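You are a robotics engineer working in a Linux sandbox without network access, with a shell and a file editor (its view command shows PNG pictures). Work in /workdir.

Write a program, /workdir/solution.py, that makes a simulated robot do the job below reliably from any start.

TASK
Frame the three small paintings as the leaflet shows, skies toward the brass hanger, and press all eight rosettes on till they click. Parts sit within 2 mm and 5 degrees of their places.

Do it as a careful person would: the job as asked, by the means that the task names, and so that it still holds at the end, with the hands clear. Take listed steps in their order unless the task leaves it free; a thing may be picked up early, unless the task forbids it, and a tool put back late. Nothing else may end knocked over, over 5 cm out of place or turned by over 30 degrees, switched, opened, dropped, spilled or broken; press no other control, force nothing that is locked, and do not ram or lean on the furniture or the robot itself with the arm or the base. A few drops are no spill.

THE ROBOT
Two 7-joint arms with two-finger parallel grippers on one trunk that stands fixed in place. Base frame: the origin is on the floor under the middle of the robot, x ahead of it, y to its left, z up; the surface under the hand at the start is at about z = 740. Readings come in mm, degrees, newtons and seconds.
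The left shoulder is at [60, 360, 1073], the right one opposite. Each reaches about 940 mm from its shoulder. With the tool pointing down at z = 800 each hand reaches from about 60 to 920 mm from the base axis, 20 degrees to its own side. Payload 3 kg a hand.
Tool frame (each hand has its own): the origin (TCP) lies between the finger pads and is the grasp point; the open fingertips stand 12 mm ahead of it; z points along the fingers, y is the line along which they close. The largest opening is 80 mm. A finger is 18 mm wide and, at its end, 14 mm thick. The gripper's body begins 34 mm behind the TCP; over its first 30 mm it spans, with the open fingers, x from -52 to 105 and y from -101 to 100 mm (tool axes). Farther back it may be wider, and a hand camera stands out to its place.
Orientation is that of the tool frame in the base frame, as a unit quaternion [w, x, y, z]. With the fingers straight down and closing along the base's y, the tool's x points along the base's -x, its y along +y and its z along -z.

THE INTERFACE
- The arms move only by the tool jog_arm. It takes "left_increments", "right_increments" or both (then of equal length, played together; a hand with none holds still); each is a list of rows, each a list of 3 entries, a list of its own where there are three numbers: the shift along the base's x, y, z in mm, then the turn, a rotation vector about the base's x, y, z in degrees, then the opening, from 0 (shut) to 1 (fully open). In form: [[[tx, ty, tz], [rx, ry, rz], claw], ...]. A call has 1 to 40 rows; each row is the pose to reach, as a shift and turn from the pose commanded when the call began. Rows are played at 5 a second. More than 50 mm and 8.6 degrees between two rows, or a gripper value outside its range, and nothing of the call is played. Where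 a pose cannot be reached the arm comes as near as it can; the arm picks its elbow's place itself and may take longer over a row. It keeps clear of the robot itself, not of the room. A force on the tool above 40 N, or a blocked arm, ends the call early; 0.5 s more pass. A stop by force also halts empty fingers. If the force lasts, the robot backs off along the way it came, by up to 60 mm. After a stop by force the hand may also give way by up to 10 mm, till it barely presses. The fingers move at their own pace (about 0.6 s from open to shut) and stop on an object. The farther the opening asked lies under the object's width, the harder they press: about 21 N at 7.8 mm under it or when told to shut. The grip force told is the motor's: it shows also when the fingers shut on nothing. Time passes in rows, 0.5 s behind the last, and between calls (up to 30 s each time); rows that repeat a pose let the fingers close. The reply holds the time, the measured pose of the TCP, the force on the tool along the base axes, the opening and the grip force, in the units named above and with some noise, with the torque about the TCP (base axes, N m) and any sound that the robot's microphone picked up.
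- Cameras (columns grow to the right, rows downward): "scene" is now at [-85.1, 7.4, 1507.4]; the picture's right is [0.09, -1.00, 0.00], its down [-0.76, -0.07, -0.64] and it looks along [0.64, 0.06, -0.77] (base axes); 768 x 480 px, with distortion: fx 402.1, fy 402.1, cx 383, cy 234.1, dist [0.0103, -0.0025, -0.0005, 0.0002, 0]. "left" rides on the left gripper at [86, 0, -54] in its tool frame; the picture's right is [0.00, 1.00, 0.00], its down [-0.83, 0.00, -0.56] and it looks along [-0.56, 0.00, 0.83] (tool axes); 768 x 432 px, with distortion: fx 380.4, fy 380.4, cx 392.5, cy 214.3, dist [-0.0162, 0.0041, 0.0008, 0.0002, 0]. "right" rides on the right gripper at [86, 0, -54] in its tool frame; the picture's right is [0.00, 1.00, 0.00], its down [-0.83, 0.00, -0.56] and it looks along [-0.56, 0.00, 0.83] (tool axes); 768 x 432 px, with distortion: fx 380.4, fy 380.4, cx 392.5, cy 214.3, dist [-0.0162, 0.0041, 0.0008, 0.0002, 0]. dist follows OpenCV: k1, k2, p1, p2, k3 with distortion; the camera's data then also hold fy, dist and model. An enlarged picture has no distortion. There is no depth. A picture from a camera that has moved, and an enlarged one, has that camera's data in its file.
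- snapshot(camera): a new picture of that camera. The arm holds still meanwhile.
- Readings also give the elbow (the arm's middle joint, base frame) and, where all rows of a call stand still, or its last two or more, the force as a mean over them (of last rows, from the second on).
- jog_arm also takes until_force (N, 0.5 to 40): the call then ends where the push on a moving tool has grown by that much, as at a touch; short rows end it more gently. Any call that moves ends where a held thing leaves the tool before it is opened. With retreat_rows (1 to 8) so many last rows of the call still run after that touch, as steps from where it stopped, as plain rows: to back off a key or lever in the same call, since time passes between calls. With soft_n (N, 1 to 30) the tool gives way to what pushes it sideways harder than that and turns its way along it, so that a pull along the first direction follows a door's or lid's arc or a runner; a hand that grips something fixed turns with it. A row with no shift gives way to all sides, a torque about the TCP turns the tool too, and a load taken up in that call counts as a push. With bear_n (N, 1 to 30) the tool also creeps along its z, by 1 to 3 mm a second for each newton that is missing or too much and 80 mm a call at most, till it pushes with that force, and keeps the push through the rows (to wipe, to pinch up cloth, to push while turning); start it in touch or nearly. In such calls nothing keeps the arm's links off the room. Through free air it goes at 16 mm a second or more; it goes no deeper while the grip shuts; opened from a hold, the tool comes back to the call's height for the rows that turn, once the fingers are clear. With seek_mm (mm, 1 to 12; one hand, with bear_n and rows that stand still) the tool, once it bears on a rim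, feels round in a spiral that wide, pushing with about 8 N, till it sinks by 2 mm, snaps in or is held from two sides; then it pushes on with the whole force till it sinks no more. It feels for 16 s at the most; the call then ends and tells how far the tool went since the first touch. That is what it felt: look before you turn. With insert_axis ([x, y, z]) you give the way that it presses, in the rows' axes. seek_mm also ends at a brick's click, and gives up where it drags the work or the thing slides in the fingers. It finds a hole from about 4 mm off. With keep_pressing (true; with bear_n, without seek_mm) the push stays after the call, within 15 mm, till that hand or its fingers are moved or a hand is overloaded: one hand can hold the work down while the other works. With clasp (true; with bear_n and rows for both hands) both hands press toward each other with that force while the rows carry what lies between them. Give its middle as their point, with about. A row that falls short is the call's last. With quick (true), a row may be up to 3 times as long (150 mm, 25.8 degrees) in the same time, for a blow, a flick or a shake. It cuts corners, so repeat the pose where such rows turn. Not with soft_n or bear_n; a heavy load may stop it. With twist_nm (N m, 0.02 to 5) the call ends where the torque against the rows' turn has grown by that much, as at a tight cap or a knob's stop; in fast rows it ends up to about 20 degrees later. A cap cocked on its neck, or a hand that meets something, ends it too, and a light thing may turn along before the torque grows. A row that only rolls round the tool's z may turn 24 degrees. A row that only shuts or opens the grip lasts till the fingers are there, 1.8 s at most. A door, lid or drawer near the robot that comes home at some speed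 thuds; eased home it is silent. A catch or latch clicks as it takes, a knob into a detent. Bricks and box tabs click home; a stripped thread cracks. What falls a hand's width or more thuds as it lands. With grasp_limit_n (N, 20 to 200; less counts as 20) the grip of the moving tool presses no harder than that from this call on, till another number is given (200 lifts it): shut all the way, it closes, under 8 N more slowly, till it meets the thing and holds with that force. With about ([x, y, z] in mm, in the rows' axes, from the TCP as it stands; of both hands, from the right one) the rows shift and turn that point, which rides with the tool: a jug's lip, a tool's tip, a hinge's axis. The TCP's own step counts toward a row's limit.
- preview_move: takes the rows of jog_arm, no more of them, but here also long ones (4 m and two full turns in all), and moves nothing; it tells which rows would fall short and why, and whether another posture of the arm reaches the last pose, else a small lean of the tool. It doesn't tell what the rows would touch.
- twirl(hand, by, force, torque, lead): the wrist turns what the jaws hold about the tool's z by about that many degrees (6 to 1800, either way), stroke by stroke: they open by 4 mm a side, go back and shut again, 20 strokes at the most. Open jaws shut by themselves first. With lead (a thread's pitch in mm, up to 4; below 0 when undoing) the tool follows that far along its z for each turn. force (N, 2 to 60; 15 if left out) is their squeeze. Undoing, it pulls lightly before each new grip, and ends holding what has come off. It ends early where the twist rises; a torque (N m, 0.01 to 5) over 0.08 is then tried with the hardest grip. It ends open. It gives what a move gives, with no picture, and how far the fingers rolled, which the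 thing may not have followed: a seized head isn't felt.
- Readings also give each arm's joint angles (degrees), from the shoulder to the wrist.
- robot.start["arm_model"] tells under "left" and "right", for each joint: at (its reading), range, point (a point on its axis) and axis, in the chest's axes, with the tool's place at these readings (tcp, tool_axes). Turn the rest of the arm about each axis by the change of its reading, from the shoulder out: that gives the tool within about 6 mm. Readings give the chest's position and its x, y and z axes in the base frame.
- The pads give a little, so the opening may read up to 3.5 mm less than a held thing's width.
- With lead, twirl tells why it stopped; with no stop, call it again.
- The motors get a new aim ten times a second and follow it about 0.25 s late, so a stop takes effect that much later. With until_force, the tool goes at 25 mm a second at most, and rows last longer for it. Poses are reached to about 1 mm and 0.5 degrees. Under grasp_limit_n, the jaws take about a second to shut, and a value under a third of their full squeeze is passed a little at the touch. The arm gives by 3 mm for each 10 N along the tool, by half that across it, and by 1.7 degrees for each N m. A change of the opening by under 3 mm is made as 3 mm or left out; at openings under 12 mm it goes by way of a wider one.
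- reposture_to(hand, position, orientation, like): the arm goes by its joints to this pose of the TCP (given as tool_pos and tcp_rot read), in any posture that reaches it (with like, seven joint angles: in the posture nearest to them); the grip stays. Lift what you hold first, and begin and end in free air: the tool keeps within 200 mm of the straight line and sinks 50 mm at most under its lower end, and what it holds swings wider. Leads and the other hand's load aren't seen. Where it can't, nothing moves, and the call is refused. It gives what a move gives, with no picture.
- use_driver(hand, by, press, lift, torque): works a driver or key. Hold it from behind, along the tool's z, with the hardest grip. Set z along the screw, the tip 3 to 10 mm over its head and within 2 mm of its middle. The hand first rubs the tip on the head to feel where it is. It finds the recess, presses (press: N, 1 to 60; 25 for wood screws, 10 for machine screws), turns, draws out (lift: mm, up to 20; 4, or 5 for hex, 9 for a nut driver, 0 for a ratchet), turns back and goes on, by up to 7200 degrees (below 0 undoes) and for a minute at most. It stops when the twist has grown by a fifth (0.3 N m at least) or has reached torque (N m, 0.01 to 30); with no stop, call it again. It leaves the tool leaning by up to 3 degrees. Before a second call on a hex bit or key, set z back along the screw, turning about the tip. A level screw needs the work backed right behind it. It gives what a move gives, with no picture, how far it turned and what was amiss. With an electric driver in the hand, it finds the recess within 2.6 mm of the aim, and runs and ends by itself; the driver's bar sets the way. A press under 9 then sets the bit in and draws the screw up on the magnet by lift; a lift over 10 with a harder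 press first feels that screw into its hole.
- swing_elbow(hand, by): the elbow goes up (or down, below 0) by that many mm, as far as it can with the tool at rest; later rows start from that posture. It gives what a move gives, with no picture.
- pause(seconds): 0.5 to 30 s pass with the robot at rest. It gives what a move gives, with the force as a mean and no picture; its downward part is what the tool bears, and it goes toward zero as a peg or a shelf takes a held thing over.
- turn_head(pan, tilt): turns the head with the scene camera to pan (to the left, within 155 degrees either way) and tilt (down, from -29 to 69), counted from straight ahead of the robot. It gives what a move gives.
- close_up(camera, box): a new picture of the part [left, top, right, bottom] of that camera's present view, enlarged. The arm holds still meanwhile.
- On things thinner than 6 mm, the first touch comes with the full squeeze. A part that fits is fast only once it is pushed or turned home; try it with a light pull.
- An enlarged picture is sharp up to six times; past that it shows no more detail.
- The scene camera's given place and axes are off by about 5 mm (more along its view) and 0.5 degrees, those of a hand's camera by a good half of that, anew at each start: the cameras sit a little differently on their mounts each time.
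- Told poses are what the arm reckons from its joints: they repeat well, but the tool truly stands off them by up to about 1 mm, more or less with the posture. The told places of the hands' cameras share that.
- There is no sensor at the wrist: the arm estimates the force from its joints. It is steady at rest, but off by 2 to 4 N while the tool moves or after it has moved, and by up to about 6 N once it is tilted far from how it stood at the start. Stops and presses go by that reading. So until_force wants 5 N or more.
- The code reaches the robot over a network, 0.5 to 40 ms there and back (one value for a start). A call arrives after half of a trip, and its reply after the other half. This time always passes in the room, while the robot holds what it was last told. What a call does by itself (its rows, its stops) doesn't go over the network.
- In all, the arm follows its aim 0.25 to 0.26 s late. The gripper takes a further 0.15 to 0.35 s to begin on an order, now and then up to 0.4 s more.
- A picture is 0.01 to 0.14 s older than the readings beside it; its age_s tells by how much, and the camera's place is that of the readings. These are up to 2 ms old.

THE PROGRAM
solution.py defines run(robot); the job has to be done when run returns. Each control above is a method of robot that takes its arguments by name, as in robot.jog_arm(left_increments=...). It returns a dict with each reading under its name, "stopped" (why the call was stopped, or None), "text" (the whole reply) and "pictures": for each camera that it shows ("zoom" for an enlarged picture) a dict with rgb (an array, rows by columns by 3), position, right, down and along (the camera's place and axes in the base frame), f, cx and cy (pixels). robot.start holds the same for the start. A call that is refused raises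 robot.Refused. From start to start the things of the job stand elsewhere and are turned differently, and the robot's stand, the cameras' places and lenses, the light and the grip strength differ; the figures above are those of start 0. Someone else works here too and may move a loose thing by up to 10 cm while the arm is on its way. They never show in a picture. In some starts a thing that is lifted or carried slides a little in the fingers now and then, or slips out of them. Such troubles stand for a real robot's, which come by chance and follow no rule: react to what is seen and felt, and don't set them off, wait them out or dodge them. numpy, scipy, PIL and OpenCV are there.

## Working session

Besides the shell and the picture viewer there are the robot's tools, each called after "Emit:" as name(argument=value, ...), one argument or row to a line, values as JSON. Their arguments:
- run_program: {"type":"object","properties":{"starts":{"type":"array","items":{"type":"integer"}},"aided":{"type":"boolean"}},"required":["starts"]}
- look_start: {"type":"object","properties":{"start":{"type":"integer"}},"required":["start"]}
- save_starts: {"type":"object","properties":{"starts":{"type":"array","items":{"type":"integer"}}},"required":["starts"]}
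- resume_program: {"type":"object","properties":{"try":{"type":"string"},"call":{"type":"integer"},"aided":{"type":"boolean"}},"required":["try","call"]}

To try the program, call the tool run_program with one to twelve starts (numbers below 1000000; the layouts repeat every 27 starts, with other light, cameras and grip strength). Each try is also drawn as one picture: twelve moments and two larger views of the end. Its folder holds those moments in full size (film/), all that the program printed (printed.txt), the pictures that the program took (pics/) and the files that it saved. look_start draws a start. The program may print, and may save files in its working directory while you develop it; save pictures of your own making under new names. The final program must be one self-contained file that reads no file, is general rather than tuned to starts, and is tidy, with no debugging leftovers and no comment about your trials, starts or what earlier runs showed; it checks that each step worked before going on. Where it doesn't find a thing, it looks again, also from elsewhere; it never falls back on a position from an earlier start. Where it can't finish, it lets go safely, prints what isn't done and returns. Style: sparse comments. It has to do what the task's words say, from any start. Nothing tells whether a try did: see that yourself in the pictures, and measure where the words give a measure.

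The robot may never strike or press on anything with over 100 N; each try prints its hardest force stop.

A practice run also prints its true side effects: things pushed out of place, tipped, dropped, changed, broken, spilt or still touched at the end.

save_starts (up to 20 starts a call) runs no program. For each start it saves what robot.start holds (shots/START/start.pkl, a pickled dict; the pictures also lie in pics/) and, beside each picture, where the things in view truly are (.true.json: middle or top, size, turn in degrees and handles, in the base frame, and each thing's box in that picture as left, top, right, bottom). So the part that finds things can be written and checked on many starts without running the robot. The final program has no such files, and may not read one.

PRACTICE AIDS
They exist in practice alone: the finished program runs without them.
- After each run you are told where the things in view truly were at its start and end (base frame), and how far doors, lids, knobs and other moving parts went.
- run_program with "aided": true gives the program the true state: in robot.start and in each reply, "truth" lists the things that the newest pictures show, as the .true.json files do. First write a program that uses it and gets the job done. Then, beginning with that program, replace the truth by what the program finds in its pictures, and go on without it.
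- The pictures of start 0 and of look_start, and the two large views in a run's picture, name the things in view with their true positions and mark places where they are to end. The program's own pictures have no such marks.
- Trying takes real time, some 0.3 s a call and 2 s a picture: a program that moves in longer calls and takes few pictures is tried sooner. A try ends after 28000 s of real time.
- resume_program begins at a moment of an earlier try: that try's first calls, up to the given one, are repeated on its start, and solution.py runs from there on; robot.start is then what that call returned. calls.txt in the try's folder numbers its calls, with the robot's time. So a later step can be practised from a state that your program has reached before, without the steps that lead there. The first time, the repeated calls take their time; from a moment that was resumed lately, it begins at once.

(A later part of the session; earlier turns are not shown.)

```bash
cd /workdir && cat src/a_geom.py src/b_vision.py
```

```text
"""Assemble the triple picture frame: paintings, long rails, short rails, rosettes.

Lengths are in mm, angles in degrees, poses are 4x4 matrices in the robot's base frame.
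"""
import itertools
import re
from collections import Counter, namedtuple
from contextlib import suppress
from copy import copy
from functools import cached_property, lru_cache

import cv2
import numpy as np
from numpy.linalg import inv, norm
from scipy.ndimage import maximum_filter, maximum_filter1d
from scipy.optimize import least_squares
from scipy.spatial.transform import Rotation

TABLE = 740.0
SIDE = {"left": 1, "right": -1}
SAME = np.eye(4)
DOWN = np.diag([-1.0, 1.0, -1.0, 1.0])

Thing = namedtuple("Thing", "shape pose")


# ---------------------------------------------------------------- poses

def frame(shift=(0, 0, 0), turn=(0, 0, 0)):
    pose = np.eye(4)
    pose[:3, :3] = Rotation.from_rotvec(turn, degrees=True).as_matrix()
    pose[:3, 3] = shift
    return pose


def flat(x=0.0, y=0.0, z=0.0, yaw=0.0):
    c, s = np.cos(np.radians(yaw)), np.sin(np.radians(yaw))
    return np.array([[c, -s, 0, x], [s, c, 0, y], [0, 0, 1, z], [0, 0, 0, 1]])


def raised(pose, by):
    return flat(z=by) @ pose


def apply(pose, points):
    return np.asarray(points) @ pose[:3, :3].T + pose[:3, 3]


def turn_of(pose):
    return Rotation.from_matrix(pose[:3, :3]).as_rotvec(degrees=True)


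def yaw_of(pose):
    return np.degrees(np.arctan2(-pose[0, 1], pose[1, 1]))


def lean_of(pose):
    return np.degrees(np.arccos(np.clip(pose[2, 2], -1, 1)))


def wrap(angle, period=360):
    return (angle + period / 2) % period - period / 2


def gap(a, b):
    """Distance and angle between two poses."""
    return norm(a[:3, 3] - b[:3, 3]), norm(turn_of(inv(a) @ b))


# ---------------------------------------------------------------- shapes

def box(x, y, z):
    """A box from three spans; a single number is a half width."""
    return np.array([(-s, s) if np.isscalar(s) else sorted(s) for s in (x, y, z)], float).T


def corners(solid):
    return np.array(list(itertools.product(*solid.T)))


def line(a, b):
    a, b = np.array(a, float), np.array(b, float)
    length = norm(b - a)
    count = max(1, round(length / np.clip(length / 12, 1.5, 6)))
    points = a + np.outer((np.arange(count) + 0.5) / count, b - a)
    return np.hstack([points, np.tile((b - a) / length, (count, 1))])


def ring(x, y, z, radius, count=24, wave=0.0):
    def at(angle):
        r = radius + wave * np.cos(10 * angle)
        return np.c_[x + r * np.cos(angle), y + r * np.sin(angle), np.full(count, z)]
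    angle = np.arange(count) * 2 * np.pi / count
    along = at(angle + 0.01) - at(angle - 0.01)
    return np.hstack([at(angle), along / norm(along, axis=1)[:, None]])


def box_edges(solids):
    """Points and directions along the edges of a union of boxes."""
    solids = np.array(solids)
    edges = np.vstack([line(a, b) for solid in solids
                       for a, b in itertools.combinations(corners(solid), 2) if (a != b).sum() == 1])
    edges = np.unique(edges.round(4), axis=0)
    points, along = edges[:, :3], edges[:, 3:]
    filled = 0
    for u, v in itertools.product((-0.05, 0.05), repeat=2):
        probe = (points + 0.01 * along + u * np.roll(along, 1, 1) + v * np.roll(along, 2, 1))[:, None]
        filled = filled + ((probe > solids[:, 0]) & (probe < solids[:, 1])).all(2).any(1)
    return edges[filled % 2 == 1]


def stripes(x0, x1):
    lines = [line((x0, y, 18), (x1, y, 18)) for y in (-9.4, -7.6, 7.6, 9.4)]
    return lines + [line((x, y - 0.9, 18), (x, y + 0.9, 18)) for x in (x0, x1) for y in (-8.5, 8.5)]


class Shape:
    """Boxes that fill a thing, the edges that show on it, and its upright round posts."""

    def __init__(self, solids, edges=(), posts=()):
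        self.solids = np.array(solids).reshape(-1, 2, 3)
        self.edges = np.vstack([np.zeros((0, 6)), *edges])
        self.posts = posts

    def outline(self, eye):
        edges = [self.edges]
        for x, y, radius, z0, z1 in self.posts:
            across = np.array([y - eye[1], eye[0] - x])
            across *= radius / norm(across)
            edges += [line((*foot, z0), (*foot, z1)) for foot in ((x, y) + across, (x, y) - across)]
        return np.vstack(edges)

    def hides(self, points, eye):
        ray = eye - points
        ray = np.where(np.abs(ray) < 1e-6, 1e-6, ray)[:, None]
        a = (self.solids[:, 0] + 0.03 - points[:, None]) / ray
        b = (self.solids[:, 1] - 0.03 - points[:, None]) / ray
        enter, leave = np.minimum(a, b).max(2), np.maximum(a, b).min(2)
        return ((leave > np.maximum(enter, 0)) & (enter < 1)).any(1)


class Kind(Shape):
    """A loose part: x is its length, the fingers close along y, z starts at its foot.

    bands: its colours along x against the table; tips: fingertip heights over its foot, the
    shallow one first; spots: where along x it can be gripped; period: its symmetry about z.
    """

    def __init__(self, name, size, bands, tips, spots, period, *geometry):
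        super().__init__(*geometry)
        self.name, self.size, self.bands = name, np.array(size, float), np.array(bands)
        self.tips, self.spots, self.period = tips, spots, period
        self.bulk = box(size[0] / 2, size[1] / 2, (0, size[2]))
        self.hull = np.vstack([corners(solid) for solid in self.solids])


def make_painting(name, bands):
    solids = [box(41.5, 29, (0, 9))]
    return Kind(name + " painting", (83, 58, 9), bands, (4.2, 1.8), (0, 10, -10, 20, -20, 30, -30),
                360, solids, [box_edges(solids)])


def make_long_rail():
    solids = [box(146.5, 7.5, (0, 6.4)), box(146.5, 12, (6.4, 9))]
    marks = [ring(x, 0, 9, 2.72) for x in (-112.5, -37.5, 37.5, 112.5)]
    for x0, x1 in ((-146.5, -125), (-100, -50), (-25, 25), (50, 100), (125, 146.5)):
        solids.append(box((x0, x1), 12, (9, 18)))
        marks += stripes(max(x0 + 3, -142.8), min(x1 - 3, 142.8))
    spots = (0, 15, -15, 60, -60, 75, -75, 90, -90, 136, -136)
    return Kind("long rail", (293, 24, 18), [WALNUT], (8.5, 3), spots, 180,
                solids, [box_edges(solids), *marks])


def make_short_rail():
    solids = [box(84, 12, (9, 18))]
    for span in ((-84, -62.5), (-37.5, 37.5), (62.5, 84)):
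        solids += [box(span, 12, (6.5, 9)), box(span, 7.7, (0, 6.5))]
    marks = [ring(x, 0, 18, 3.0, 36) for x in (-50, 50)] + stripes(-80.5, 80.5)
    spots = (0, 12, -12, 24, -24, 40, -40, 55, -55, 74, -74)
    return Kind("short rail", (168, 24, 18), [WALNUT], (8.5, 3), spots, 180,
                solids, [box_edges(solids), *marks])


def make_rosette():
    solids = [box(x, y, (0, 8.2)) for x, y in ((9.2, 2), (8.1, 4.7), (6.6, 6.6), (4.7, 8.1), (2, 9.2))]
    solids += [box(5.6, 5.6, (8.2, 10)), box(2.8, 2.8, (10, 12.6))]
    marks = [ring(0, 0, 0, 9.84, 100, 0.4), ring(0, 0, 9.86, 8.58, 80, 0.38), ring(0, 0, 10.6, 4.46, 40),
             ring(0, 0, 0, 2.75, 24)]
    return Kind("rosette", (20, 20, 13.4), [BRASS], (3, 5.5), (0,), 36, solids, marks, [(0, 0, 10, 0.5, 8)])


def make_board():
    solids = [box(62.8, 125, (0, 6))] + [box((42.35 * s, 62.8 * s), 125, (6, 9)) for s in (-1, 1)]
    for span in ((-125, -104.85), (-45.15, -29.85), (29.85, 45.15), (104.85, 125)):
        solids.append(box(42.35, span, (6, 9)))
    edges = box_edges(solids)
    marks = [edges[edges[:, 2] > 5]] + [ring(x, y, PIN_TOP, 1.25, 8) for x, y in PINS]
    solids += [box((x - 2, x + 2), (y - 2, y + 2), (9, PIN_TOP - 0.5)) for x, y in PINS]
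    return Shape(solids, marks, [(x, y, 2.5, 10, PIN_TOP - 2) for x, y in PINS])


def make_cleats():
    solids = [box((62 * s, 82.5 * s), (49 * t, 101 * t), (0, 7.3)) for s in (-1, 1) for t in (-1, 1)]
    solids += [box(36, (124 * s, 144.5 * s), (0, 7.3)) for s in (-1, 1)]
    return Shape(solids + [box((62, 90), 11.5, (0, 7.3))])


def make_fingers(opening):
    solids = []
    for s in (-1, 1):
        inner = opening / 2 + 0.6
        solids += [box(9.5, (s * inner, s * (inner + 14)), (-7, 12)),
                   box(11, (s * (inner + 3), s * (inner + 21)), (-16, -7)),
                   box(12, (s * (inner + 5), s * (inner + 28)), (-34, -16))]
    return Shape(solids)


def on_leaflet(across, up):
    across, up = np.broadcast_arrays(across, up)
    return np.stack([0.5075 * up, across, 3 + 0.8616 * up], -1)


def make_leaflet():
    lines = [((-210, v), (210, v)) for v in (0, 299)] + [((u, 0), (u, 299)) for u in (-210, 210)]
    lines += [((-201, v), (201, v)) for v in (6.5, 138, 269)]
    lines += [((u, 6.5), (u, 269)) for u in (-201, 100.5, 201)]
    lines += [((u, 138), (u, 269)) for u in (0, -100.5)] + [((-50.5, 6.5), (-50.5, 138))]
    return Shape([], [line(on_leaflet(*a), on_leaflet(*b)) for a, b in lines])


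PINS = [(x, y) for y in (112.5, 37.5, -37.5, -112.5) for x in (50, -50)]
PIN_TOP = 34.5

# Colours are log ratios to the table: brightness, red over green, green over blue.
WALNUT, BRASS, PINE = (-0.85, 0.24, 0.06), (-0.5, 0.17, 0.5), (0.0, 0.11, 0.17)
HILL = make_painting("hill", [(-0.3, -0.18, 0.18), (-0.2, -0.18, 0.06), (0.1, -0.15, -0.18)])
FIELD = make_painting("field", [(-0.2, 0.18, 0.53), (-0.15, 0.12, 0.39), (0.15, 0.01, 0.03)])
MOOR = make_painting("moor", [(-0.38, 0.18, -0.22), (-0.2, 0.13, -0.12), (-0.22, 0.05, -0.17)])
PAINTINGS = (HILL, FIELD, MOOR)
LONG_RAIL, SHORT_RAIL, ROSETTE = make_long_rail(), make_short_rail(), make_rosette()
RAILS = (LONG_RAIL, SHORT_RAIL)
BOARD, CLEATS, LEAFLET = make_board(), make_cleats(), make_leaflet()
LEAFLET_CARD = Thing(Shape([box((0, 4), 211, (0, 299))]), frame((0, 0, 3), (0, 30.5, 0)))
LEAFLET_BULK = Shape([box((0.589 * z - 5, 330), 212, (z, z + 6)) for z in range(0, 268, 6)])


def middle(part):
    return apply(part.pose, (0, 0, part.shape.size[2] / 2))


def heading(part):
    return np.degrees(np.arctan2(part.pose[1, 0], part.pose[0, 0]))


def lowest(part):
    return apply(part.pose, part.shape.hull)[:, 2].min()


def foot_height(part):
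    """The height of the highest corner of a part's foot."""
    return apply(part.pose, corners(part.shape.bulk)[::2])[:, 2].max()


def lies_flat(part):
    return foot_height(part) < TABLE + 0.1


def tipping(part):
    """By how much a rosette has tipped over, or a rail about its length."""
    x, y, z = part.pose[2, :3]
    return 0 if part.shape in PAINTINGS else np.degrees(np.arctan2(np.hypot(x * (part.shape is ROSETTE), y), z))


def is_tipped(part):
    return tipping(part) > 15


def same_place(a, b):
    turn = 0 if a.shape is ROSETTE else wrap(heading(a) - heading(b), a.shape.period)
    return a.shape is b.shape and norm(middle(a) - middle(b)) < 13 and abs(turn) < 5


# ---------------------------------------------------------------- vision

class View:
    """An undistorted picture with its camera; error is the camera's mounting error."""

    def __init__(self, picture, error=SAME):
        axes = np.array([picture[key] for key in ("right", "down", "along")]).T
        self.told = frame(picture["position"], turn_of(axes))
        self.pose = self.told @ error
        self.lens = np.array([[picture["f"], 0, picture["cx"]], [0, picture["f"], picture["cy"]], [0, 0, 1]])
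        rgb = np.asarray(picture["rgb"], np.float32)
        self.size = rgb.shape[1::-1]
        if picture.get("dist") is not None:
            maps = cv2.initUndistortRectifyMap(self.lens, np.array(picture["dist"], float), None,
                                               self.lens, self.size, cv2.CV_32FC1)
            rgb = cv2.remap(rgb, *maps, cv2.INTER_CUBIC, borderMode=cv2.BORDER_REPLICATE)
        self.rgb = rgb.clip(0, 255)

    @property
    def eye(self):
        return self.pose[:3, 3]

    def project(self, points, pose=SAME):
        rays = apply(inv(self.pose) @ pose, points) @ self.lens.T
        return rays[..., :2] / np.maximum(rays[..., 2:], 1)

    def shows(self, pixels, border=4):
        return ((pixels > border) & (pixels < np.subtract(self.size, border + 1))).all(-1)

    def colours(self, points):
        """Log brightness and two log colour ratios at a grid of points."""
        pixels = self.project(points).astype(np.float32)
        rgb = cv2.remap(cv2.blur(self.rgb, (3, 3)), pixels, None, cv2.INTER_LINEAR)
        r, g, b = np.moveaxis(np.log(rgb + 10), -1, 0)
        return np.stack([(r + g + b) / 3, r - g, g - b], -1), rgb.max(-1) > 0

    @cached_property
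    def tones(self):
        return cv2.GaussianBlur(np.log(self.rgb + 25), (0, 0), 0.7)

    @cached_property
    def edge_distance(self):
        """For each of 12 directions, every pixel's distance to an edge that runs that way."""
        tones = cv2.GaussianBlur(self.tones, (0, 0), 0.7)
        dx, dy = (cv2.Sobel(tones, cv2.CV_32F, *order) / 8 for order in ((1, 0), (0, 1)))
        xx, xy, yy = (dx * dx).sum(2), (dx * dy).sum(2), (dy * dy).sum(2)
        angle, strength = np.arctan2(2 * xy, xx - yy) / 2, np.sqrt(xx + yy)
        strength *= 100 / max(np.median(strength), 0.003)
        dx, dy = ((strength * part(angle)).clip(-30000, 30000).astype(np.int16) for part in (np.cos, np.sin))
        edges = cv2.Canny(dx, dy, 220, 350, L2gradient=True) > 0
        return np.array([
            cv2.distanceTransform(np.uint8(~edges | (np.cos(2 * angle - k * np.pi / 6) < 0.8)), cv2.DIST_L2, 3)
            for k in range(12)])

    def edge_offsets(self, pixels, normals, width):
        """Offset along each normal to the nearest clear edge, and how clear it is."""
        steps = np.arange(-2 * width - 2, 2 * width + 2.1, 0.5)
        spots = pixels[:, None] + steps[:, None] * normals[:, None]
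        along = (normals @ [[0, 1], [-1, 0]])[:, None]
        profile = sum(cv2.remap(self.tones, np.float32(spots + k * along), None, cv2.INTER_CUBIC)
                      for k in (-1.5, 0, 1.5)) / 3
        slope, steps = norm(profile[:, 2:] - profile[:, :-2], axis=2), steps[2:-2]
        before, here, after = slope[:, :-2], slope[:, 1:-1], slope[:, 2:]
        merit = (here > before) * (here >= after) * np.minimum(here, 0.1) * np.exp(-0.5 * (steps / width) ** 2)
        pick = np.arange(len(pixels)), merit.argmax(1)
        a, b, c = before[pick], here[pick], after[pick]
        offsets = steps[pick[1]] + 0.25 * np.clip((a - c) / np.minimum(a - 2 * b + c, -1e-6), -1, 1)
        return offsets, (merit[pick] > 0.008) * np.minimum(b / 0.06, 1)


def visible_edges(view, group, pose, blockers):
    """Edge points and directions of a group, in its own frame, that the view can show."""
    eye = apply(inv(pose), view.eye)
    points, along = [], []
    for shape, place in group:
        edges = shape.outline(apply(inv(place), eye))
        points.append(apply(place, edges[:, :3]))
        along.append(edges[:, 3:] @ place[:3, :3].T)
    points, along = np.vstack(points), np.vstack(along)
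    ray = points - eye
    seen = view.shows(view.project(points, pose), 6) & (norm(np.cross(ray, along), axis=1) > 0.2 * norm(ray, axis=1))
    for shape, place in [*group, *((b.shape, inv(pose) @ b.pose) for b in blockers)]:
        seen[seen] = ~shape.hides(apply(inv(place), points[seen]), apply(inv(place), eye))
    return points[seen], along[seen]


def linearise(view, points, along, pose, change):
    """Pixels and normals of edge points, and how a change of pose moves them along the normals."""
    def at(spots, change):
        return view.project(spots, pose @ frame(change[:3], change[3:]))
    pixels = at(points, change)
    normals = (at(points + 0.1 * along, change) - pixels) @ [[0, 1], [-1, 0]]
    normals /= norm(normals, axis=1)[:, None] + 1e-9
    rates = [((at(points, change + 0.01 * axis) - pixels) * normals).sum(1) / 0.01 for axis in np.eye(6)]
    bins = np.round(np.arctan2(normals[:, 1], normals[:, 0]) * 12 / np.pi).astype(int) % 12
    return pixels, normals, np.array(rates).T, bins


def search(view, points, along, pose, spread, count=2000):
    """The change of pose within the spread that lays the most edge points on edges."""
    random = np.random.default_rng(0)
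    keep = random.permutation(len(points))[:260]
    points = points[keep]
    _, _, rates, bins = linearise(view, points, along[keep], pose, np.zeros(6))
    stiffness = (rates * spread).T @ (rates * spread) / len(points)
    tolerance = 2.0
    while np.sqrt(1 + 2 * np.linalg.eigvalsh(stiffness) / tolerance ** 2).prod() > count / 8:
        tolerance *= 1.2
    camera = view.lens @ (inv(view.pose) @ pose)[:3]
    tries = random.uniform(-1, 1, (count, 6))
    for tolerance in np.geomspace(1.5 * tolerance, 2, 3 + int(2 * np.log2(tolerance / 2))):
        changes = tries * spread
        rays = np.float32(camera[:, :3] @ Rotation.from_rotvec(changes[:, 3:], degrees=True).as_matrix())
        rays = rays @ np.float32(points.T) + np.float32(changes[:, :3] @ camera[:, :3].T + camera[:, 3])[..., None]
        u, v = (np.int32(rays[:, k] / rays[:, 2] + 0.5).clip(0, view.size[k] - 1) for k in (0, 1))
        merit = np.maximum(0, 1 - view.edge_distance[bins, v, u] / tolerance).mean(1)
        best = tries[np.argsort(0.01 * (tries ** 2).sum(1) - merit)[:count // 12]]
        scatter = np.linalg.cholesky(inv(stiffness / (0.2 * tolerance) ** 2 + 16 * np.eye(6)))
        tries = np.repeat(best, 8, 0)
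        tries = np.vstack([best, (tries + random.normal(size=tries.shape) @ scatter.T).clip(-1, 1)])
    return best[0] * spread


def locate(view, group, pose, spread, blockers=()):
    """Fit a group of shapes to the picture, within a spread of shifts and turns about a pose.

    Returns the pose and the share of the group's edges that the picture bears out.
    """
    spread = np.array(spread, float)
    points, along = visible_edges(view, group, pose, blockers)
    if len(points) < 15:
        return pose, 0.0
    change = search(view, points, along, pose, spread)
    points, along = visible_edges(view, group, pose @ frame(change[:3], change[3:]), blockers)
    if len(points) < 15:
        return pose, 0.0
    for width in (3, 2, 2, 1.5, 1.2, 1.2):
        pixels, normals, rates, bins = linearise(view, points, along, pose, change)
        offsets, clearness = view.edge_offsets(pixels, normals, width)
        step = np.zeros(6)
        for _ in range(4):
            weights = clearness / (1 + ((offsets - rates @ step) / (0.5 * width)) ** 2) * min(1, 150 / len(points))
            step = np.linalg.solve(rates.T * weights @ rates + np.diag(1 / spread ** 2),
                                   rates.T * weights @ offsets - change / spread ** 2)
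        change = change + step
    u, v = np.clip(pixels + 0.5, 0, np.subtract(view.size, 1)).astype(int).T
    return pose @ frame(change[:3], change[3:]), np.mean(view.edge_distance[bins, v, u] < 1.5)


def locate_one(view, thing, spread, blockers=(), pivot=(0, 0, 0)):
    """locate() for a single thing, whose turns go about a pivot in its own frame."""
    pivot = frame(pivot)
    pose, support = locate(view, [Thing(thing.shape, inv(pivot))], thing.pose @ pivot, spread, blockers)
    return pose @ inv(pivot), support


def locate_fallen(view, part, blockers):
    """Fits of a part about its middle, one for each way in which it may have come to rest."""
    kind, pivot = part.shape, (0, 0, part.shape.size[2] / 2)
    if kind is ROSETTE:
        spread = (12, 12, 12, 14, 18, 19)
        rests = [SAME] + [flat(yaw=yaw) @ frame(turn=(lean, 0, 0))
                          for lean in (30, 87, 145) for yaw in range(0, 360, 40)]
    elif kind in RAILS:
        spread = (20, 12, 12, 16, 6, 6)
        rests = [frame(turn=(0, slope, 0)) @ frame(turn=(roll, 0, 0))
                 for slope in (0, 8, -8) for roll in (0, 57, -57, 90, -90, 180)]
    else:
        spread = (13, 13, 8, 9, 9, 12)
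        rests = [frame(turn=(x, y, 0)) for x in (0, 18, -18) for y in (0, 15, -15)]
    start = flat(*middle(part), heading(part))
    return [locate_one(view, Thing(kind, start @ rest @ inv(frame(pivot))), spread, blockers, pivot)
            for rest in rests]


def share_shown(view, part, blockers):
    shown, whole = (len(visible_edges(view, [part], SAME, them)[0]) for them in (blockers, ()))
    return shown / max(whole, 1)


def likeliest(view, starts, blockers, plausible):
    """The best plausible fit about some guesses and its support, which counts less where much is hidden."""
    best = None, 0.0
    for start in starts:
        for pose, support in locate_fallen(view, start, blockers):
            part = Thing(start.shape, pose)
            if support > best[1] and plausible(part):
                best = max(best, (part, support * share_shown(view, part, blockers) ** 0.5), key=lambda fit: fit[1])
    return best


def is_brass(view, point):
    spots = np.stack(np.broadcast_arrays(np.arange(-6, 7, 2)[:, None], np.arange(-6, 7, 2), 0), -1)
    _, green, blue = np.log(view.rgb[::8, ::8] + 10).T
    return np.median(view.colours(point + spots)[0][..., 2]) > np.median(green - blue) + 0.3


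def along_ray(eye, point, z):
    """The shift that takes a point to a height without changing where an eye sees it."""
    return frame((point - eye) * (z - point[2]) / (point[2] - eye[2]))


def level(pose, z=TABLE):
    return flat(pose[0, 3], pose[1, 3], z, yaw_of(pose))


def settle(part, eye):
    """A measured part, put right on the table where it nearly touches it."""
    if lowest(part) < TABLE + 4:
        part = Thing(part.shape, along_ray(eye, middle(part), middle(part)[2] + TABLE - lowest(part)) @ part.pose)
    if foot_height(part) < TABLE + 4.5:
        part = Thing(part.shape, level(part.pose))
    return part


def relocate(view, part, reach, blockers):
    """Fit a part whose way of lying is known."""
    turn = 19 if part.shape is ROSETTE else 0.4 * reach
    spread = (reach, reach, 0.3, 0.2, 0.2, turn) if lies_flat(part) else (6, 5, 5, 5, 5, turn)
    pose, support = locate_one(view, part, spread, blockers, (0, 0, part.shape.size[2] / 2))
    return Thing(part.shape, pose), support


def turned_like(seat, part):
    """A rosette's seat takes any turn."""
    return seat @ flat(yaw=yaw_of(inv(seat) @ part.pose)) if part.shape is ROSETTE else seat


def rim_miss(seat, part):
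    """By how much the corners of a part's foot are off those of its seat."""
    rim = corners(box(0.38 * part.shape.size[0], part.shape.size[1] / 2, 0))
    return apply(inv(turned_like(seat, part)) @ part.pose, rim) - rim


def calibrate(sightings, board, board_spread, camera_spread):
    """The board's pose and a camera's mounting error that best explain (view, board pose) fits."""
    marks = np.array([(x, y, z) for x, y in PINS for z in (9, 22)])
    spread = np.concatenate([board_spread, camera_spread])

    def unpack(x):
        return board @ flat(x[0], x[1], 0, x[2]), frame(x[3:6], x[6:])

    def misfit(x):
        pose, error = unpack(x)
        misses = [view.project(marks, view.pose @ inv(view.told @ error) @ pose) - view.project(marks, seen)
                  for view, seen in sightings]
        return np.concatenate([np.ravel(misses), x / spread])

    return unpack(least_squares(misfit, np.zeros(9)).x)


class TopView:
    """The table seen from above, as colours relative to the bare table."""

    CELL = 4.0
    XS, YS = np.arange(252, 1040, CELL), np.arange(-651, 790, CELL)
    HEIGHT = TABLE + 7
    WEIGHTS = np.float32([0.2, 1.3, 0.8])

    def __init__(self, view):
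        self.view = view
        grid = np.stack(np.broadcast_arrays(self.XS[:, None], self.YS, self.HEIGHT), -1)
        colours, shown = view.colours(grid)
        colours -= np.median(colours[shown & (np.abs(grid[..., 1]) < 400)], axis=0)
        strange = ~shown | (norm(colours[..., 1:], axis=2) > 0.1)
        self.table = shown & (strange.mean(0) < 0.8) & (strange.mean(1) < 0.8)[:, None]
        colours[~self.table] = 0
        colours[..., 0] -= cv2.medianBlur(np.uint8((colours[..., 0] * 50 + 128).clip(0, 255)), 41) / 50 - 2.56
        self.seen = np.float32(colours * self.table[..., None])
        self.colours = self.seen.copy()

    def silhouette(self, things, margin):
        mask = np.zeros(self.table.shape, np.uint8)
        for shape, pose in things:
            for solid in shape.solids:
                rays = apply(pose, corners(solid + [[-margin], [margin]] * np.array([1, 1, 0]))) - self.view.eye
                spots = self.view.eye + rays * (self.HEIGHT - self.view.eye[2]) / rays[:, 2:]
                cells = (spots[:, 1::-1] - (self.YS[0], self.XS[0])) / self.CELL
                cv2.fillConvexPoly(mask, cv2.convexHull(np.int32(cells.round())), 1)
        return mask > 0

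    def blank(self, things, margin):
        self.colours[self.silhouette(things, margin)] = 0

    def changes(self, before):
        """A copy that shows only what has come since an earlier top view."""
        changed = norm(cv2.blur(self.seen - before.seen, (3, 3)) * self.WEIGHTS, axis=2) > 0.06
        news = copy(self)
        news.colours = self.seen * changed[..., None]
        return news

    def matches(self, size, bands, yaws, count):
        """The poses where a rectangle of colour bands on bare table fits best, with their merit."""
        colours = self.colours * self.WEIGHTS
        energy = (colours ** 2).sum(2)
        reach = int((norm(size[:2]) / 2 + 16) / self.CELL)
        x, y = np.mgrid[-reach:reach + 1, -reach:reach + 1] * self.CELL
        best, best_yaw = np.zeros(energy.shape), np.zeros(energy.shape)
        for yaw in yaws:
            u, v = np.tensordot(flat(yaw=-yaw)[:2, :2], [x, y], 1)
            outside = np.maximum(np.abs(u) - size[0] / 2, np.abs(v) - size[1] / 2)
            band = np.int32((u / size[0] + 0.5) * len(bands)).clip(0, len(bands) - 1)
            pattern = np.float32(np.array(bands)[band] * self.WEIGHTS * np.clip(1 - outside / 4, 0, 1)[..., None])
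            own = (pattern ** 2).sum()
            shared = sum(cv2.filter2D(colours[..., k], -1, pattern[..., k]) for k in range(3))
            there = cv2.filter2D(energy, -1, np.float32(outside < 11))
            merit = shared / np.sqrt(own * np.maximum(there, 0.3 * own))
            best_yaw[merit > best] = yaw
            best = np.maximum(best, merit)
        peaks = np.argwhere((best == maximum_filter(best, 5)) & (best > 0.4))
        peaks = sorted(peaks, key=lambda cell: -best[tuple(cell)])[:count]
        return [(flat(self.XS[i], self.YS[j], TABLE, best_yaw[i, j]), best[i, j]) for i, j in peaks]

    def hints(self, kind, count):
        step = 36 if kind is ROSETTE else round(1100 / kind.size[0])
        return self.matches(kind.size, kind.bands, range(0, kind.period, step), count)


def footprint(thing, margin=0.0):
    spots = apply(thing.pose, corners(thing.shape.bulk + [[-margin], [margin]]))
    return cv2.convexHull(np.float32(spots[:, :2]))


def overlap(a, b, margin):
    return cv2.intersectConvexConvex(footprint(a, margin), footprint(b))[0] > 0


def find_parts(top, wanted):
    """The loose parts that a top view shows clearly; wanted tells how many there are of each kind."""
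    parts = []
    for kind in (LONG_RAIL, SHORT_RAIL, HILL, MOOR, FIELD, ROSETTE):
        found = []
        for pose, merit in top.hints(kind, 30) if wanted[kind] else ():
            if len(found) == wanted[kind] or any(overlap(Thing(kind, pose), other, -4) for other in parts + found):
                continue
            if kind is not ROSETTE and merit > 0.5:
                pose, merit = locate_one(top.view, Thing(kind, pose), (14, 8, 0.3, 0.1, 0.1, 1100 / kind.size[0]))
            if merit > 0.7:
                found.append(Thing(kind, level(pose)))
        top.blank([Thing(Shape(kind.bulk), part.pose) for part in found], 3)
        parts += found
    return parts


def read_leaflet(view, leaflet):
    """The paintings from left to right, as the leaflet's view from above shows them."""
    across, up = np.meshgrid(np.linspace(-8, 8, 9), np.linspace(47, 60, 9))
    grounds = [view.colours(apply(leaflet, on_leaflet(middle + across, up)))[0].mean((0, 1))
               for middle in (-91, -126.3, -161.6)]
    return max(itertools.permutations(PAINTINGS),
               key=lambda order: sum(kind.bands[0, 1:] @ seen[1:] for kind, seen in zip(order, grounds)))


def hanger_turn(view, board):
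    """The turn that makes the board's x axis point to its brass hanger."""
    x, y = np.meshgrid(np.linspace(70, 82, 7), np.linspace(-7, 7, 7))
    tab = np.stack([x, y, np.full_like(x, 4)], -1)
    far, near = (view.colours(apply(board @ flat(yaw=yaw), tab))[0][..., 2].mean() for yaw in (0, 180))
    return 180 * (near > far + 0.1)


def stitch(tiles, focal=950):
    """One wide picture from enlarged pictures that share a camera pose."""
    spans = np.array([[(np.array(corner) - (t["cx"], t["cy"])) * focal / t["f"]
                       for corner in ((0, 0), t["rgb"].shape[1::-1])] for t in tiles])
    low, high = spans[:, 0].min(0), spans[:, 1].max(0)
    size = tuple(int(n) for n in high - low)
    total, weight = 0, 1e-6
    for tile, span in zip(tiles, spans):
        warp = np.c_[np.eye(2) * focal / tile["f"], span[0] - low]
        fade = cv2.distanceTransform(np.pad(np.ones(np.subtract(tile["rgb"].shape[:2], 2), np.uint8), 1),
                                     cv2.DIST_L1, 3) ** 3
        fade = cv2.warpAffine(fade, warp, size)[..., None]
        total = total + fade * cv2.warpAffine(np.float32(tile["rgb"]), warp, size, flags=cv2.INTER_CUBIC)
        weight = weight + fade
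    return dict(tiles[0], rgb=total / weight, f=focal, cx=-low[0], cy=-low[1])
```

```bash
cd /workdir && cat src/c_plan.py
```

```text
# ---------------------------------------------------------------- planning

Grasp = namedtuple("Grasp", "cost hand pose opening grip")
Plan = namedtuple("Plan", "cost act part grasp slot goal", defaults=[None] * 5)
Hold = namedtuple("Hold", "size tips spots period")
NO_PLAN = Plan(np.inf)

PITCHES = (0, 10, -10, 18, -18, 25, -25, 33, -33, 40, -40, 47, -47)
# Ways to lower the open fingers: spare opening, sideways shift, room around them, cost.
ENTRIES = ((16, 0, 4, 0), (11, 0, 2.5, 0.3), (7, 0, 1.5, 0.8), (9, 2.5, 1, 1.2), (9, -2.5, 1, 1.2),
           (4, 0, 0.5, 2), (8, 2.8, 0, 3), (8, -2.8, 0, 3))
RELEASE = 4.0


class Terrain:
    """The height of whatever stands on the table, in half millimetre cells."""

    LOW = np.array([180, -720])

    def __init__(self, things):
        solids = [apply(pose, corners(solid)) for shape, pose in things for solid in shape.solids]
        self.blocks = [(cv2.convexHull(self.cells(spots)), float(spots[:, 2].max())) for spots in solids]
        self.leaflets = [inv(pose) for shape, pose in things if shape is LEAFLET_BULK]
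        self.maps = {}

    def cells(self, spots):
        return np.int32(2 * (spots[:, :2] - self.LOW) + 0.5).clip(0, (1999, 3199))

    def heights(self, room):
        """The height map with every thing widened by some room."""
        if room not in self.maps:
            self.maps[room] = heights = np.full((3200, 2000), TABLE, np.float32)
            for outline, top in sorted(self.blocks, key=lambda block: block[1]):
                cv2.fillConvexPoly(heights, outline, top)
                cv2.polylines(heights, [outline], True, top, max(1, int(4 * room)))
        return self.maps[room]

    def gaps(self, pose, points, room=0):
        spots = apply(pose, points)
        x, y = self.cells(spots).T
        heights = self.heights(room)[y, x]
        for leaflet in self.leaflets:
            x, y, z = apply(leaflet, spots).T
            hollow = (np.abs(np.abs(y) - room - 205) < 9) & (x - 0.589 * z > 12 + 1.2 * room)
            heights[hollow] = TABLE + 4
        return spots[:, 2] - heights

    def clearance(self, pose, points, room=0):
        return self.gaps(pose, points, room).min()

    def bears(self, part):
        """Whether a part could lie here: not sunk into anything, and not in mid-air."""
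        core = skin(part.shape.bulk * (0.7, 0.7, 0.5), 3, 1)
        rim = np.vstack([part.shape.hull, part.shape.edges[:, :3]])
        return np.median(self.gaps(part.pose, core)) > 0 and self.clearance(part.pose, rim, 3) < 6


def skin(solid, step, face):
    """Points on one z face of a box (0 low, 1 high), and up its two x faces."""
    xs, ys, zs = (np.linspace(a, b, 1 + int(np.ceil((b - a) / step))) for a, b in solid.T)
    return np.array([*itertools.product(xs, ys, [solid[face, 2]]),
                     *itertools.product(xs[[0, -1]], ys, zs[::2])])


@lru_cache(maxsize=None)
def finger_points(opening):
    return np.vstack([skin(solid, 3.5, 1) for solid in make_fingers(opening - 1.2).solids])


@lru_cache(maxsize=None)
def gripper_points(opening):
    body = [box(26, 103, (-110, -33)), box((-53, -26), 19, (-80, -42)), box((70, 107), 17, (-82, -35)),
            box(42, (-96, 0), (-150, -109))]
    wrist = [ring(0, 0, z, 50)[:, :3] for z in range(-300, -100, 24)]
    return np.vstack([finger_points(opening), *(skin(solid, 7, 1) for solid in body), *wrist])


def shoulder(hand):
    return np.array([60, 360 * SIDE[hand], 1073])


def inward(hand, pose):
    """The level direction from a pose toward the hand's shoulder."""
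    way = (shoulder(hand) - pose[:3, 3]) * (1, 1, 0)
    return way / norm(way)


def wrist_twist(hand, pose):
    """How far the last joint stands from the middle of its range, and the yaw of that middle."""
    x, y, _ = pose[:3, 3] - shoulder(hand)
    middle = np.degrees(np.arctan2(y, x)) - 45 * SIDE[hand]
    return wrap(yaw_of(pose) - middle), middle


def strain(hand, pose):
    """How awkward a tool pose is for an arm; infinite when out of reach."""
    axis = pose[:3, 2]
    back = shoulder(hand) - (pose[:3, 3] - 207 * axis)
    aside = back - (back @ axis) * axis
    reach = norm(back - 88 * aside / norm(aside))
    twist = abs(wrist_twist(hand, pose)[0])
    across = -SIDE[hand] * pose[1, 3]
    if not 150 < reach < 714.4 or twist > 150 or across > 330:
        return np.inf
    forearm = np.arcsin(back[2] / norm(back)) + np.arccos((reach ** 2 + 47600) / (786 * reach)) + 0.21
    bend = np.degrees(np.arctan2(-axis[2], -axis @ inward(hand, pose)) % (2 * np.pi) - forearm)
    return (max(0, reach - 674.4) / 12 + max(0, twist - 80) / 40 + max(0, across - 60) / 200
            + (max(0, -5 - bend) / 8) ** 2)


def vantage(hand, point, height, turn):
    """A tool pose from which the hand's camera sees a point, drawn back until the arm reaches it."""
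    above = raised(flat(*point), height) @ DOWN
    pose = above @ flat(yaw=-wrist_twist(hand, above)[1] - turn * SIDE[hand]) @ flat(0.6 * (height - 75))
    return min((frame(back * inward(hand, above)) @ pose for back in range(0, 300, 15)),
               key=lambda pose: max(strain(hand, pose), 2.5))


def grips(kind):
    """Tool poses in a part's frame, each with its cost."""
    for spot, pitch, tip in itertools.product(kind.spots, PITCHES, kind.tips):
        height = tip + 12 * np.cos(np.radians(pitch)) + 9 * abs(np.sin(np.radians(pitch)))
        cost = (spot / 45) ** 2 + abs(spot) / 60 + (pitch / 16) ** 2 + abs(pitch) / 12 + 0.5 * kind.tips.index(tip)
        for flip in (0, 180) if kind.period == 360 else (0,):
            yield cost, flat(spot, 0, height, flip) @ frame(turn=(0, pitch, 0)) @ DOWN


def twins(thing):
    """The poses in which a part looks the same."""
    return [thing.pose @ flat(yaw=yaw) for yaw in range(0, 360, 18 if thing.shape is ROSETTE else thing.shape.period)]


def grasps(part, terrain, hands, dislike):
    """For each hand and grip, the best way to take a part and nothing else, the cheapest first."""
    found, width = [], part.shape.size[1]
    for hand, (cost, grip) in itertools.product(hands, grips(part.shape)):
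        ways = []
        for pose in twins(part):
            effort = strain(hand, pose @ grip)
            if effort == np.inf or terrain.clearance(pose @ grip, finger_points(width - 1), 0.5) < 0.8:
                continue
            for spare, shift, room, extra in ENTRIES:
                tool = pose @ grip @ flat(y=shift)
                if terrain.clearance(tool, gripper_points(width + spare), room) > 0.8:
                    ways.append(Grasp(cost + effort + extra + dislike(hand, tool), hand, tool, width + spare, grip))
                    break
        found += sorted(ways, key=lambda way: way.cost)[:1]
    return sorted(found, key=lambda way: way.cost)


def best_goal(hand, grip, slot, terrain):
    """The cost and pose of the best way to set a held part down at a slot."""
    points = gripper_points(slot.shape.size[1] + RELEASE)
    ways = [(strain(hand, pose @ grip), pose) for pose in twins(slot)]
    for cost, pose in sorted(ways, key=lambda way: way[0]):
        if cost < np.inf and terrain.clearance(pose @ grip, points) > 0.4:
            return cost, pose
    return np.inf, None


def best_plan(act, part, ways, slots, terrain):
    """The cheapest pair of a grasp and a slot; slots come with a cost of their own."""
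    best = NO_PLAN
    for grasp in ways:
        for extra, slot in slots:
            if grasp.cost + extra < best.cost:
                cost, goal = best_goal(grasp.hand, grasp.grip, slot, terrain)
                if grasp.cost + extra + cost < best.cost:
                    best = Plan(grasp.cost + extra + cost, act, part, grasp, slot, goal)
    return best


def cheapest(plans):
    return min(plans, key=lambda plan: plan.cost, default=NO_PLAN)


def tipped_grasps(part, spots, terrain, hands, dislike):
    """Ways to take a tipped part from above: a rail across, a rosette best along the axis it tipped about."""
    kind, ways = part.shape, []
    x, y, _ = part.pose[:3, 2 if kind is ROSETTE else 0]
    for skew in (0, 25, -25, 50, -50, 90) if kind is ROSETTE else (0,):
        pose = flat(*middle(part), np.degrees(np.arctan2(y, x)) + skew)
        if kind is not ROSETTE:
            pose = pose @ frame(turn=(0, -np.degrees(np.arcsin(part.pose[2, 0])), 0))
        across = apply(inv(pose) @ part.pose, kind.hull)[:, 1]
        hold = Hold((0, max(20, np.ceil(np.ptp(across))), 0), (-9.5, -7, -4, -1, 2, 4, 6), spots, 360)
        pose = pose @ flat(y=(across.min() + across.max()) / 2)
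        ways += [way._replace(cost=way.cost + abs(skew) / 4, grip=inv(part.pose) @ pose @ way.grip)
                 for way in grasps(Thing(hold, pose), terrain, hands, dislike)]
    return sorted(ways, key=lambda way: way.cost)


def plan_turn(part, ways, spots, terrain):
    """Set a tipped part on a free spot, turned as far toward upright as the gripper can just over the table."""
    kind, plans = part.shape, []
    for grasp in ways[:16]:
        lying = inv(flat(*middle(part), yaw_of(grasp.pose))) @ part.pose
        pitch, roll = np.degrees(np.arctan2(lying[:2, 2], lying[2, 2]))
        turn = (0, -np.clip(pitch, -57, 57), 0) if kind is ROSETTE else (np.clip(roll, -15, 15), 0, 0)
        points = np.vstack([gripper_points(32), apply(inv(grasp.grip), kind.hull)])
        for cost, pose in ((cost, pose) for cost, spot in spots[:10] for pose in twins(spot)):
            goal = pose @ frame(turn=turn) @ lying
            goal = raised(goal, 2 - terrain.clearance(goal @ grasp.grip, points, 4))
            cost += grasp.cost + strain(grasp.hand, goal @ grasp.grip) + (lowest(Thing(kind, goal)) - TABLE) / 5
            plans.append(Plan(cost, "set_aside", part, grasp, None, goal))
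    return cheapest(plans)


def plan_roll(part, terrain, hands, dislike):
    """Push a rail that lies on its side back onto its foot, with the shut fingers."""
    kind, pose = part.shape, flat(*middle(part)[:2], TABLE, heading(part))
    side = -np.sign(pose[:3, 1] @ part.pose[:3, 2])
    stroke = frame(pose[:3, :3] @ (0, 38 * side, 7))
    landing = skin(box(kind.size[0] / 2, (-8 * side, 30 * side), 0), 4, 0)
    if middle(part)[2] > TABLE + 15 or terrain.clearance(pose, landing) < -1:
        return NO_PLAN
    plans = []
    for hand, (cost, grip) in itertools.product(hands, grips(Hold(None, (19.5,), kind.spots[:3], 360))):
        tool = pose @ flat(y=-27 * side) @ grip
        if min(terrain.clearance(end, gripper_points(0), 10) for end in (tool, stroke @ tool)) > 0.8:
            cost += max(strain(hand, end) for end in (tool, stroke @ tool)) + dislike(hand, tool)
            plans.append(Plan(cost, "roll", part, Grasp(cost, hand, tool, 0, None), None, stroke))
    return cheapest(plans)


def swing(pose, kind, grip):
    """Tool poses that lay a rail down from standing on end; it turns in the fingers that hold its other end."""
    end = flat(kind.size[0] / 2)
    start = frame(turn=(0, -72, 0)) @ end @ flat(yaw=180 * (grip[0, 3] < 0)) @ grip
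    joint = apply(start, (0, 0, 7))
    lean = np.degrees(np.arctan2(start[0, 2], -start[2, 2]))
    fall = np.degrees(np.arctan2(joint[2], joint[0]) - np.arcsin(11 / norm(joint)))
    return [pose @ inv(end) @ frame(apply(frame(turn=(0, share * fall, 0)), joint), (0, share * lean, 0))
            @ frame(-joint) @ start for share in np.linspace(0, 1, 13)]


def plan_flip(part, ways, spots, terrain):
    """Turn a rail that lies on its back end over end."""
    plans = []
    ways = [grasp for grasp in ways if swing(SAME, part.shape, grasp.grip)[0][2, 2] < -0.3]
    for grasp, (cost, spot) in itertools.product(ways[:8], spots):
        for pose in twins(spot):
            tools = swing(pose, part.shape, grasp.grip)[::3]
            effort = max(strain(grasp.hand, tool) for tool in tools)
            if effort < np.inf and all(terrain.clearance(tool, gripper_points(32), 8) > 2 for tool in tools):
                plans.append(Plan(grasp.cost + cost + effort, "flip", part, grasp, None, pose))
    return cheapest(plans)


def touches(part, hands, dislike):
    """Ways to set the shut fingertips, or one of the open ones, on top of a part; the cheapest first."""
    kind, ways = part.shape, []
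    poises = [(0, lean, lean / 8, box(9, 14, (11, 12))) for lean in range(0, 56, 7)]
    poises += [(80, lean, lean / 8 + abs(x) / 3 + abs(y) / 2 - 16, box((x, x), (y, y), (12, 12)))
               for lean in (0, 4) for x in (0, 5, -5) for y in (37, -37, 43, -43)]
    for hand, bearing, (opening, lean, cost, tip) in itertools.product(hands, range(-45, 46, 15), poises):
        back = apply(flat(yaw=bearing), inward(hand, part.pose))
        tilt = frame(turn=lean * np.cross((0, 0, 1), back)) @ flat(yaw=wrist_twist(hand, part.pose)[1])
        for spin, spot in itertools.product(range(-140, 141, 14), {0, *kind.spots[-2:]}):
            tool = tilt @ flat(yaw=spin) @ DOWN
            ends = apply(tool, corners(tip))
            touch = apply(part.pose, (spot, 0, kind.size[2] / 2)) + (0, 0, middle(part)[2] - lowest(part))
            touch -= (3 * back + (0, 0, 2)) * (kind is ROSETTE)      # behind the knob
            tool[:3, 3] = touch - np.average(ends, 0, np.exp(-ends[:, 2]))
            effort = cost + abs(bearing) / 40 + strain(hand, tool)
            if effort < np.inf:
                ways.append(Grasp(effort + dislike(hand, tool), hand, tool, opening, None))
    return sorted(ways, key=lambda way: way.cost)


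def plan_drag(part, terrain, hands, dislike):
    """Slide a part that cannot be gripped, toward the robot if there is room."""
    sole = skin(part.shape.bulk * (0.9, 0.9, 1), 5, 0)
    sunk = min(0, terrain.clearance(part.pose, sole)) - 1
    pulls = sorted(itertools.product((90, 60, 35, 15), range(-175, 176, 25)), key=lambda p: abs(p[1]) - p[0])
    for room, way in itertools.product((10, 5, 2), touches(part, hands, dislike)):
        fingers = gripper_points(way.opening)
        if terrain.clearance(way.pose, fingers, room) > 3:
            for length, bearing in pulls:
                shift = apply(flat(yaw=bearing), length * inward(way.hand, way.pose))
                steps = [frame(share * shift) for share in np.linspace(1, 0.2, 9)]
                if strain(way.hand, steps[0] @ way.pose) < np.inf and on_table(steps[0] @ part.pose) and all(
                        terrain.clearance(step @ part.pose, sole, room / 2) > sunk
                        and terrain.clearance(step @ way.pose, fingers, room) > 3 for step in steps):
                    return Plan(12 + way.cost, "drag", part, way, None, steps[0])
    return NO_PLAN


def in_the_way(seat, part):
    margin = 16 if part.shape is ROSETTE else 6
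    return (seat.shape in RAILS or not lies_flat(part)) and overlap(seat, part, margin)


def on_table(pose):
    return 340 < pose[0, 3] < 950 and -470 < pose[1, 3] < 560


def between(hand, a, b, step, turn_step=6.0):
    """Poses along the straight line from a to b, turning the way that the wrist allows."""
    yaws = [sum(wrist_twist(hand, pose)) for pose in (a, b)]
    rests = [flat(yaw=-yaw) @ pose for yaw, pose in zip(yaws, (a, b))]
    lean = turn_of(rests[1] @ inv(rests[0]))
    shift = b[:3, 3] - a[:3, 3]
    count = int(np.ceil(max(norm(shift) / step, (abs(yaws[1] - yaws[0]) + norm(lean)) / turn_step, 0.5)))
    poses = []
    for t in np.arange(1, count + 1) / count:
        poses.append(flat(yaw=yaws[0] + t * (yaws[1] - yaws[0])) @ frame(turn=t * lean) @ rests[0])
        poses[-1][:3, 3] = a[:3, 3] + t * shift
    return poses


def route(hand, a, b, points, terrain):
    """Poses from above a to above b that keep the points clear of the terrain."""
    def lift(pose):
        way = min(gap(pose, end)[0] for end in (a, b))
        return max(0, 9 - terrain.clearance(pose, points, 2.5 if way < 50 else 10))

    routes = []
    pulls = [(0, 0), (-130, 0), (-100, 90 * SIDE[hand])]
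    for pull_a, pull_b in itertools.product(pulls, repeat=2):
        stops = [a, flat(*pull_a) @ a, flat(*pull_b) @ b, b]
        poses = [a] + [pose for pair in zip(stops, stops[1:]) if gap(*pair) > (0.1, 0.1)
                       for pose in between(hand, *pair, 22)]
        lifts = maximum_filter1d([lift(pose) for pose in poses], 5)
        poses = [raised(pose, lift) for pose, lift in zip(poses, lifts)]
        unreachable = any(strain(hand, pose) == np.inf for pose in poses[1:-1])
        routes.append((lifts.max() + 0.25 * (norm(pull_a) + norm(pull_b)) + 200 * unreachable, poses))
        if routes[0][0] < 65:
            break
    return min(routes, key=lambda entry: entry[0])[1]
```

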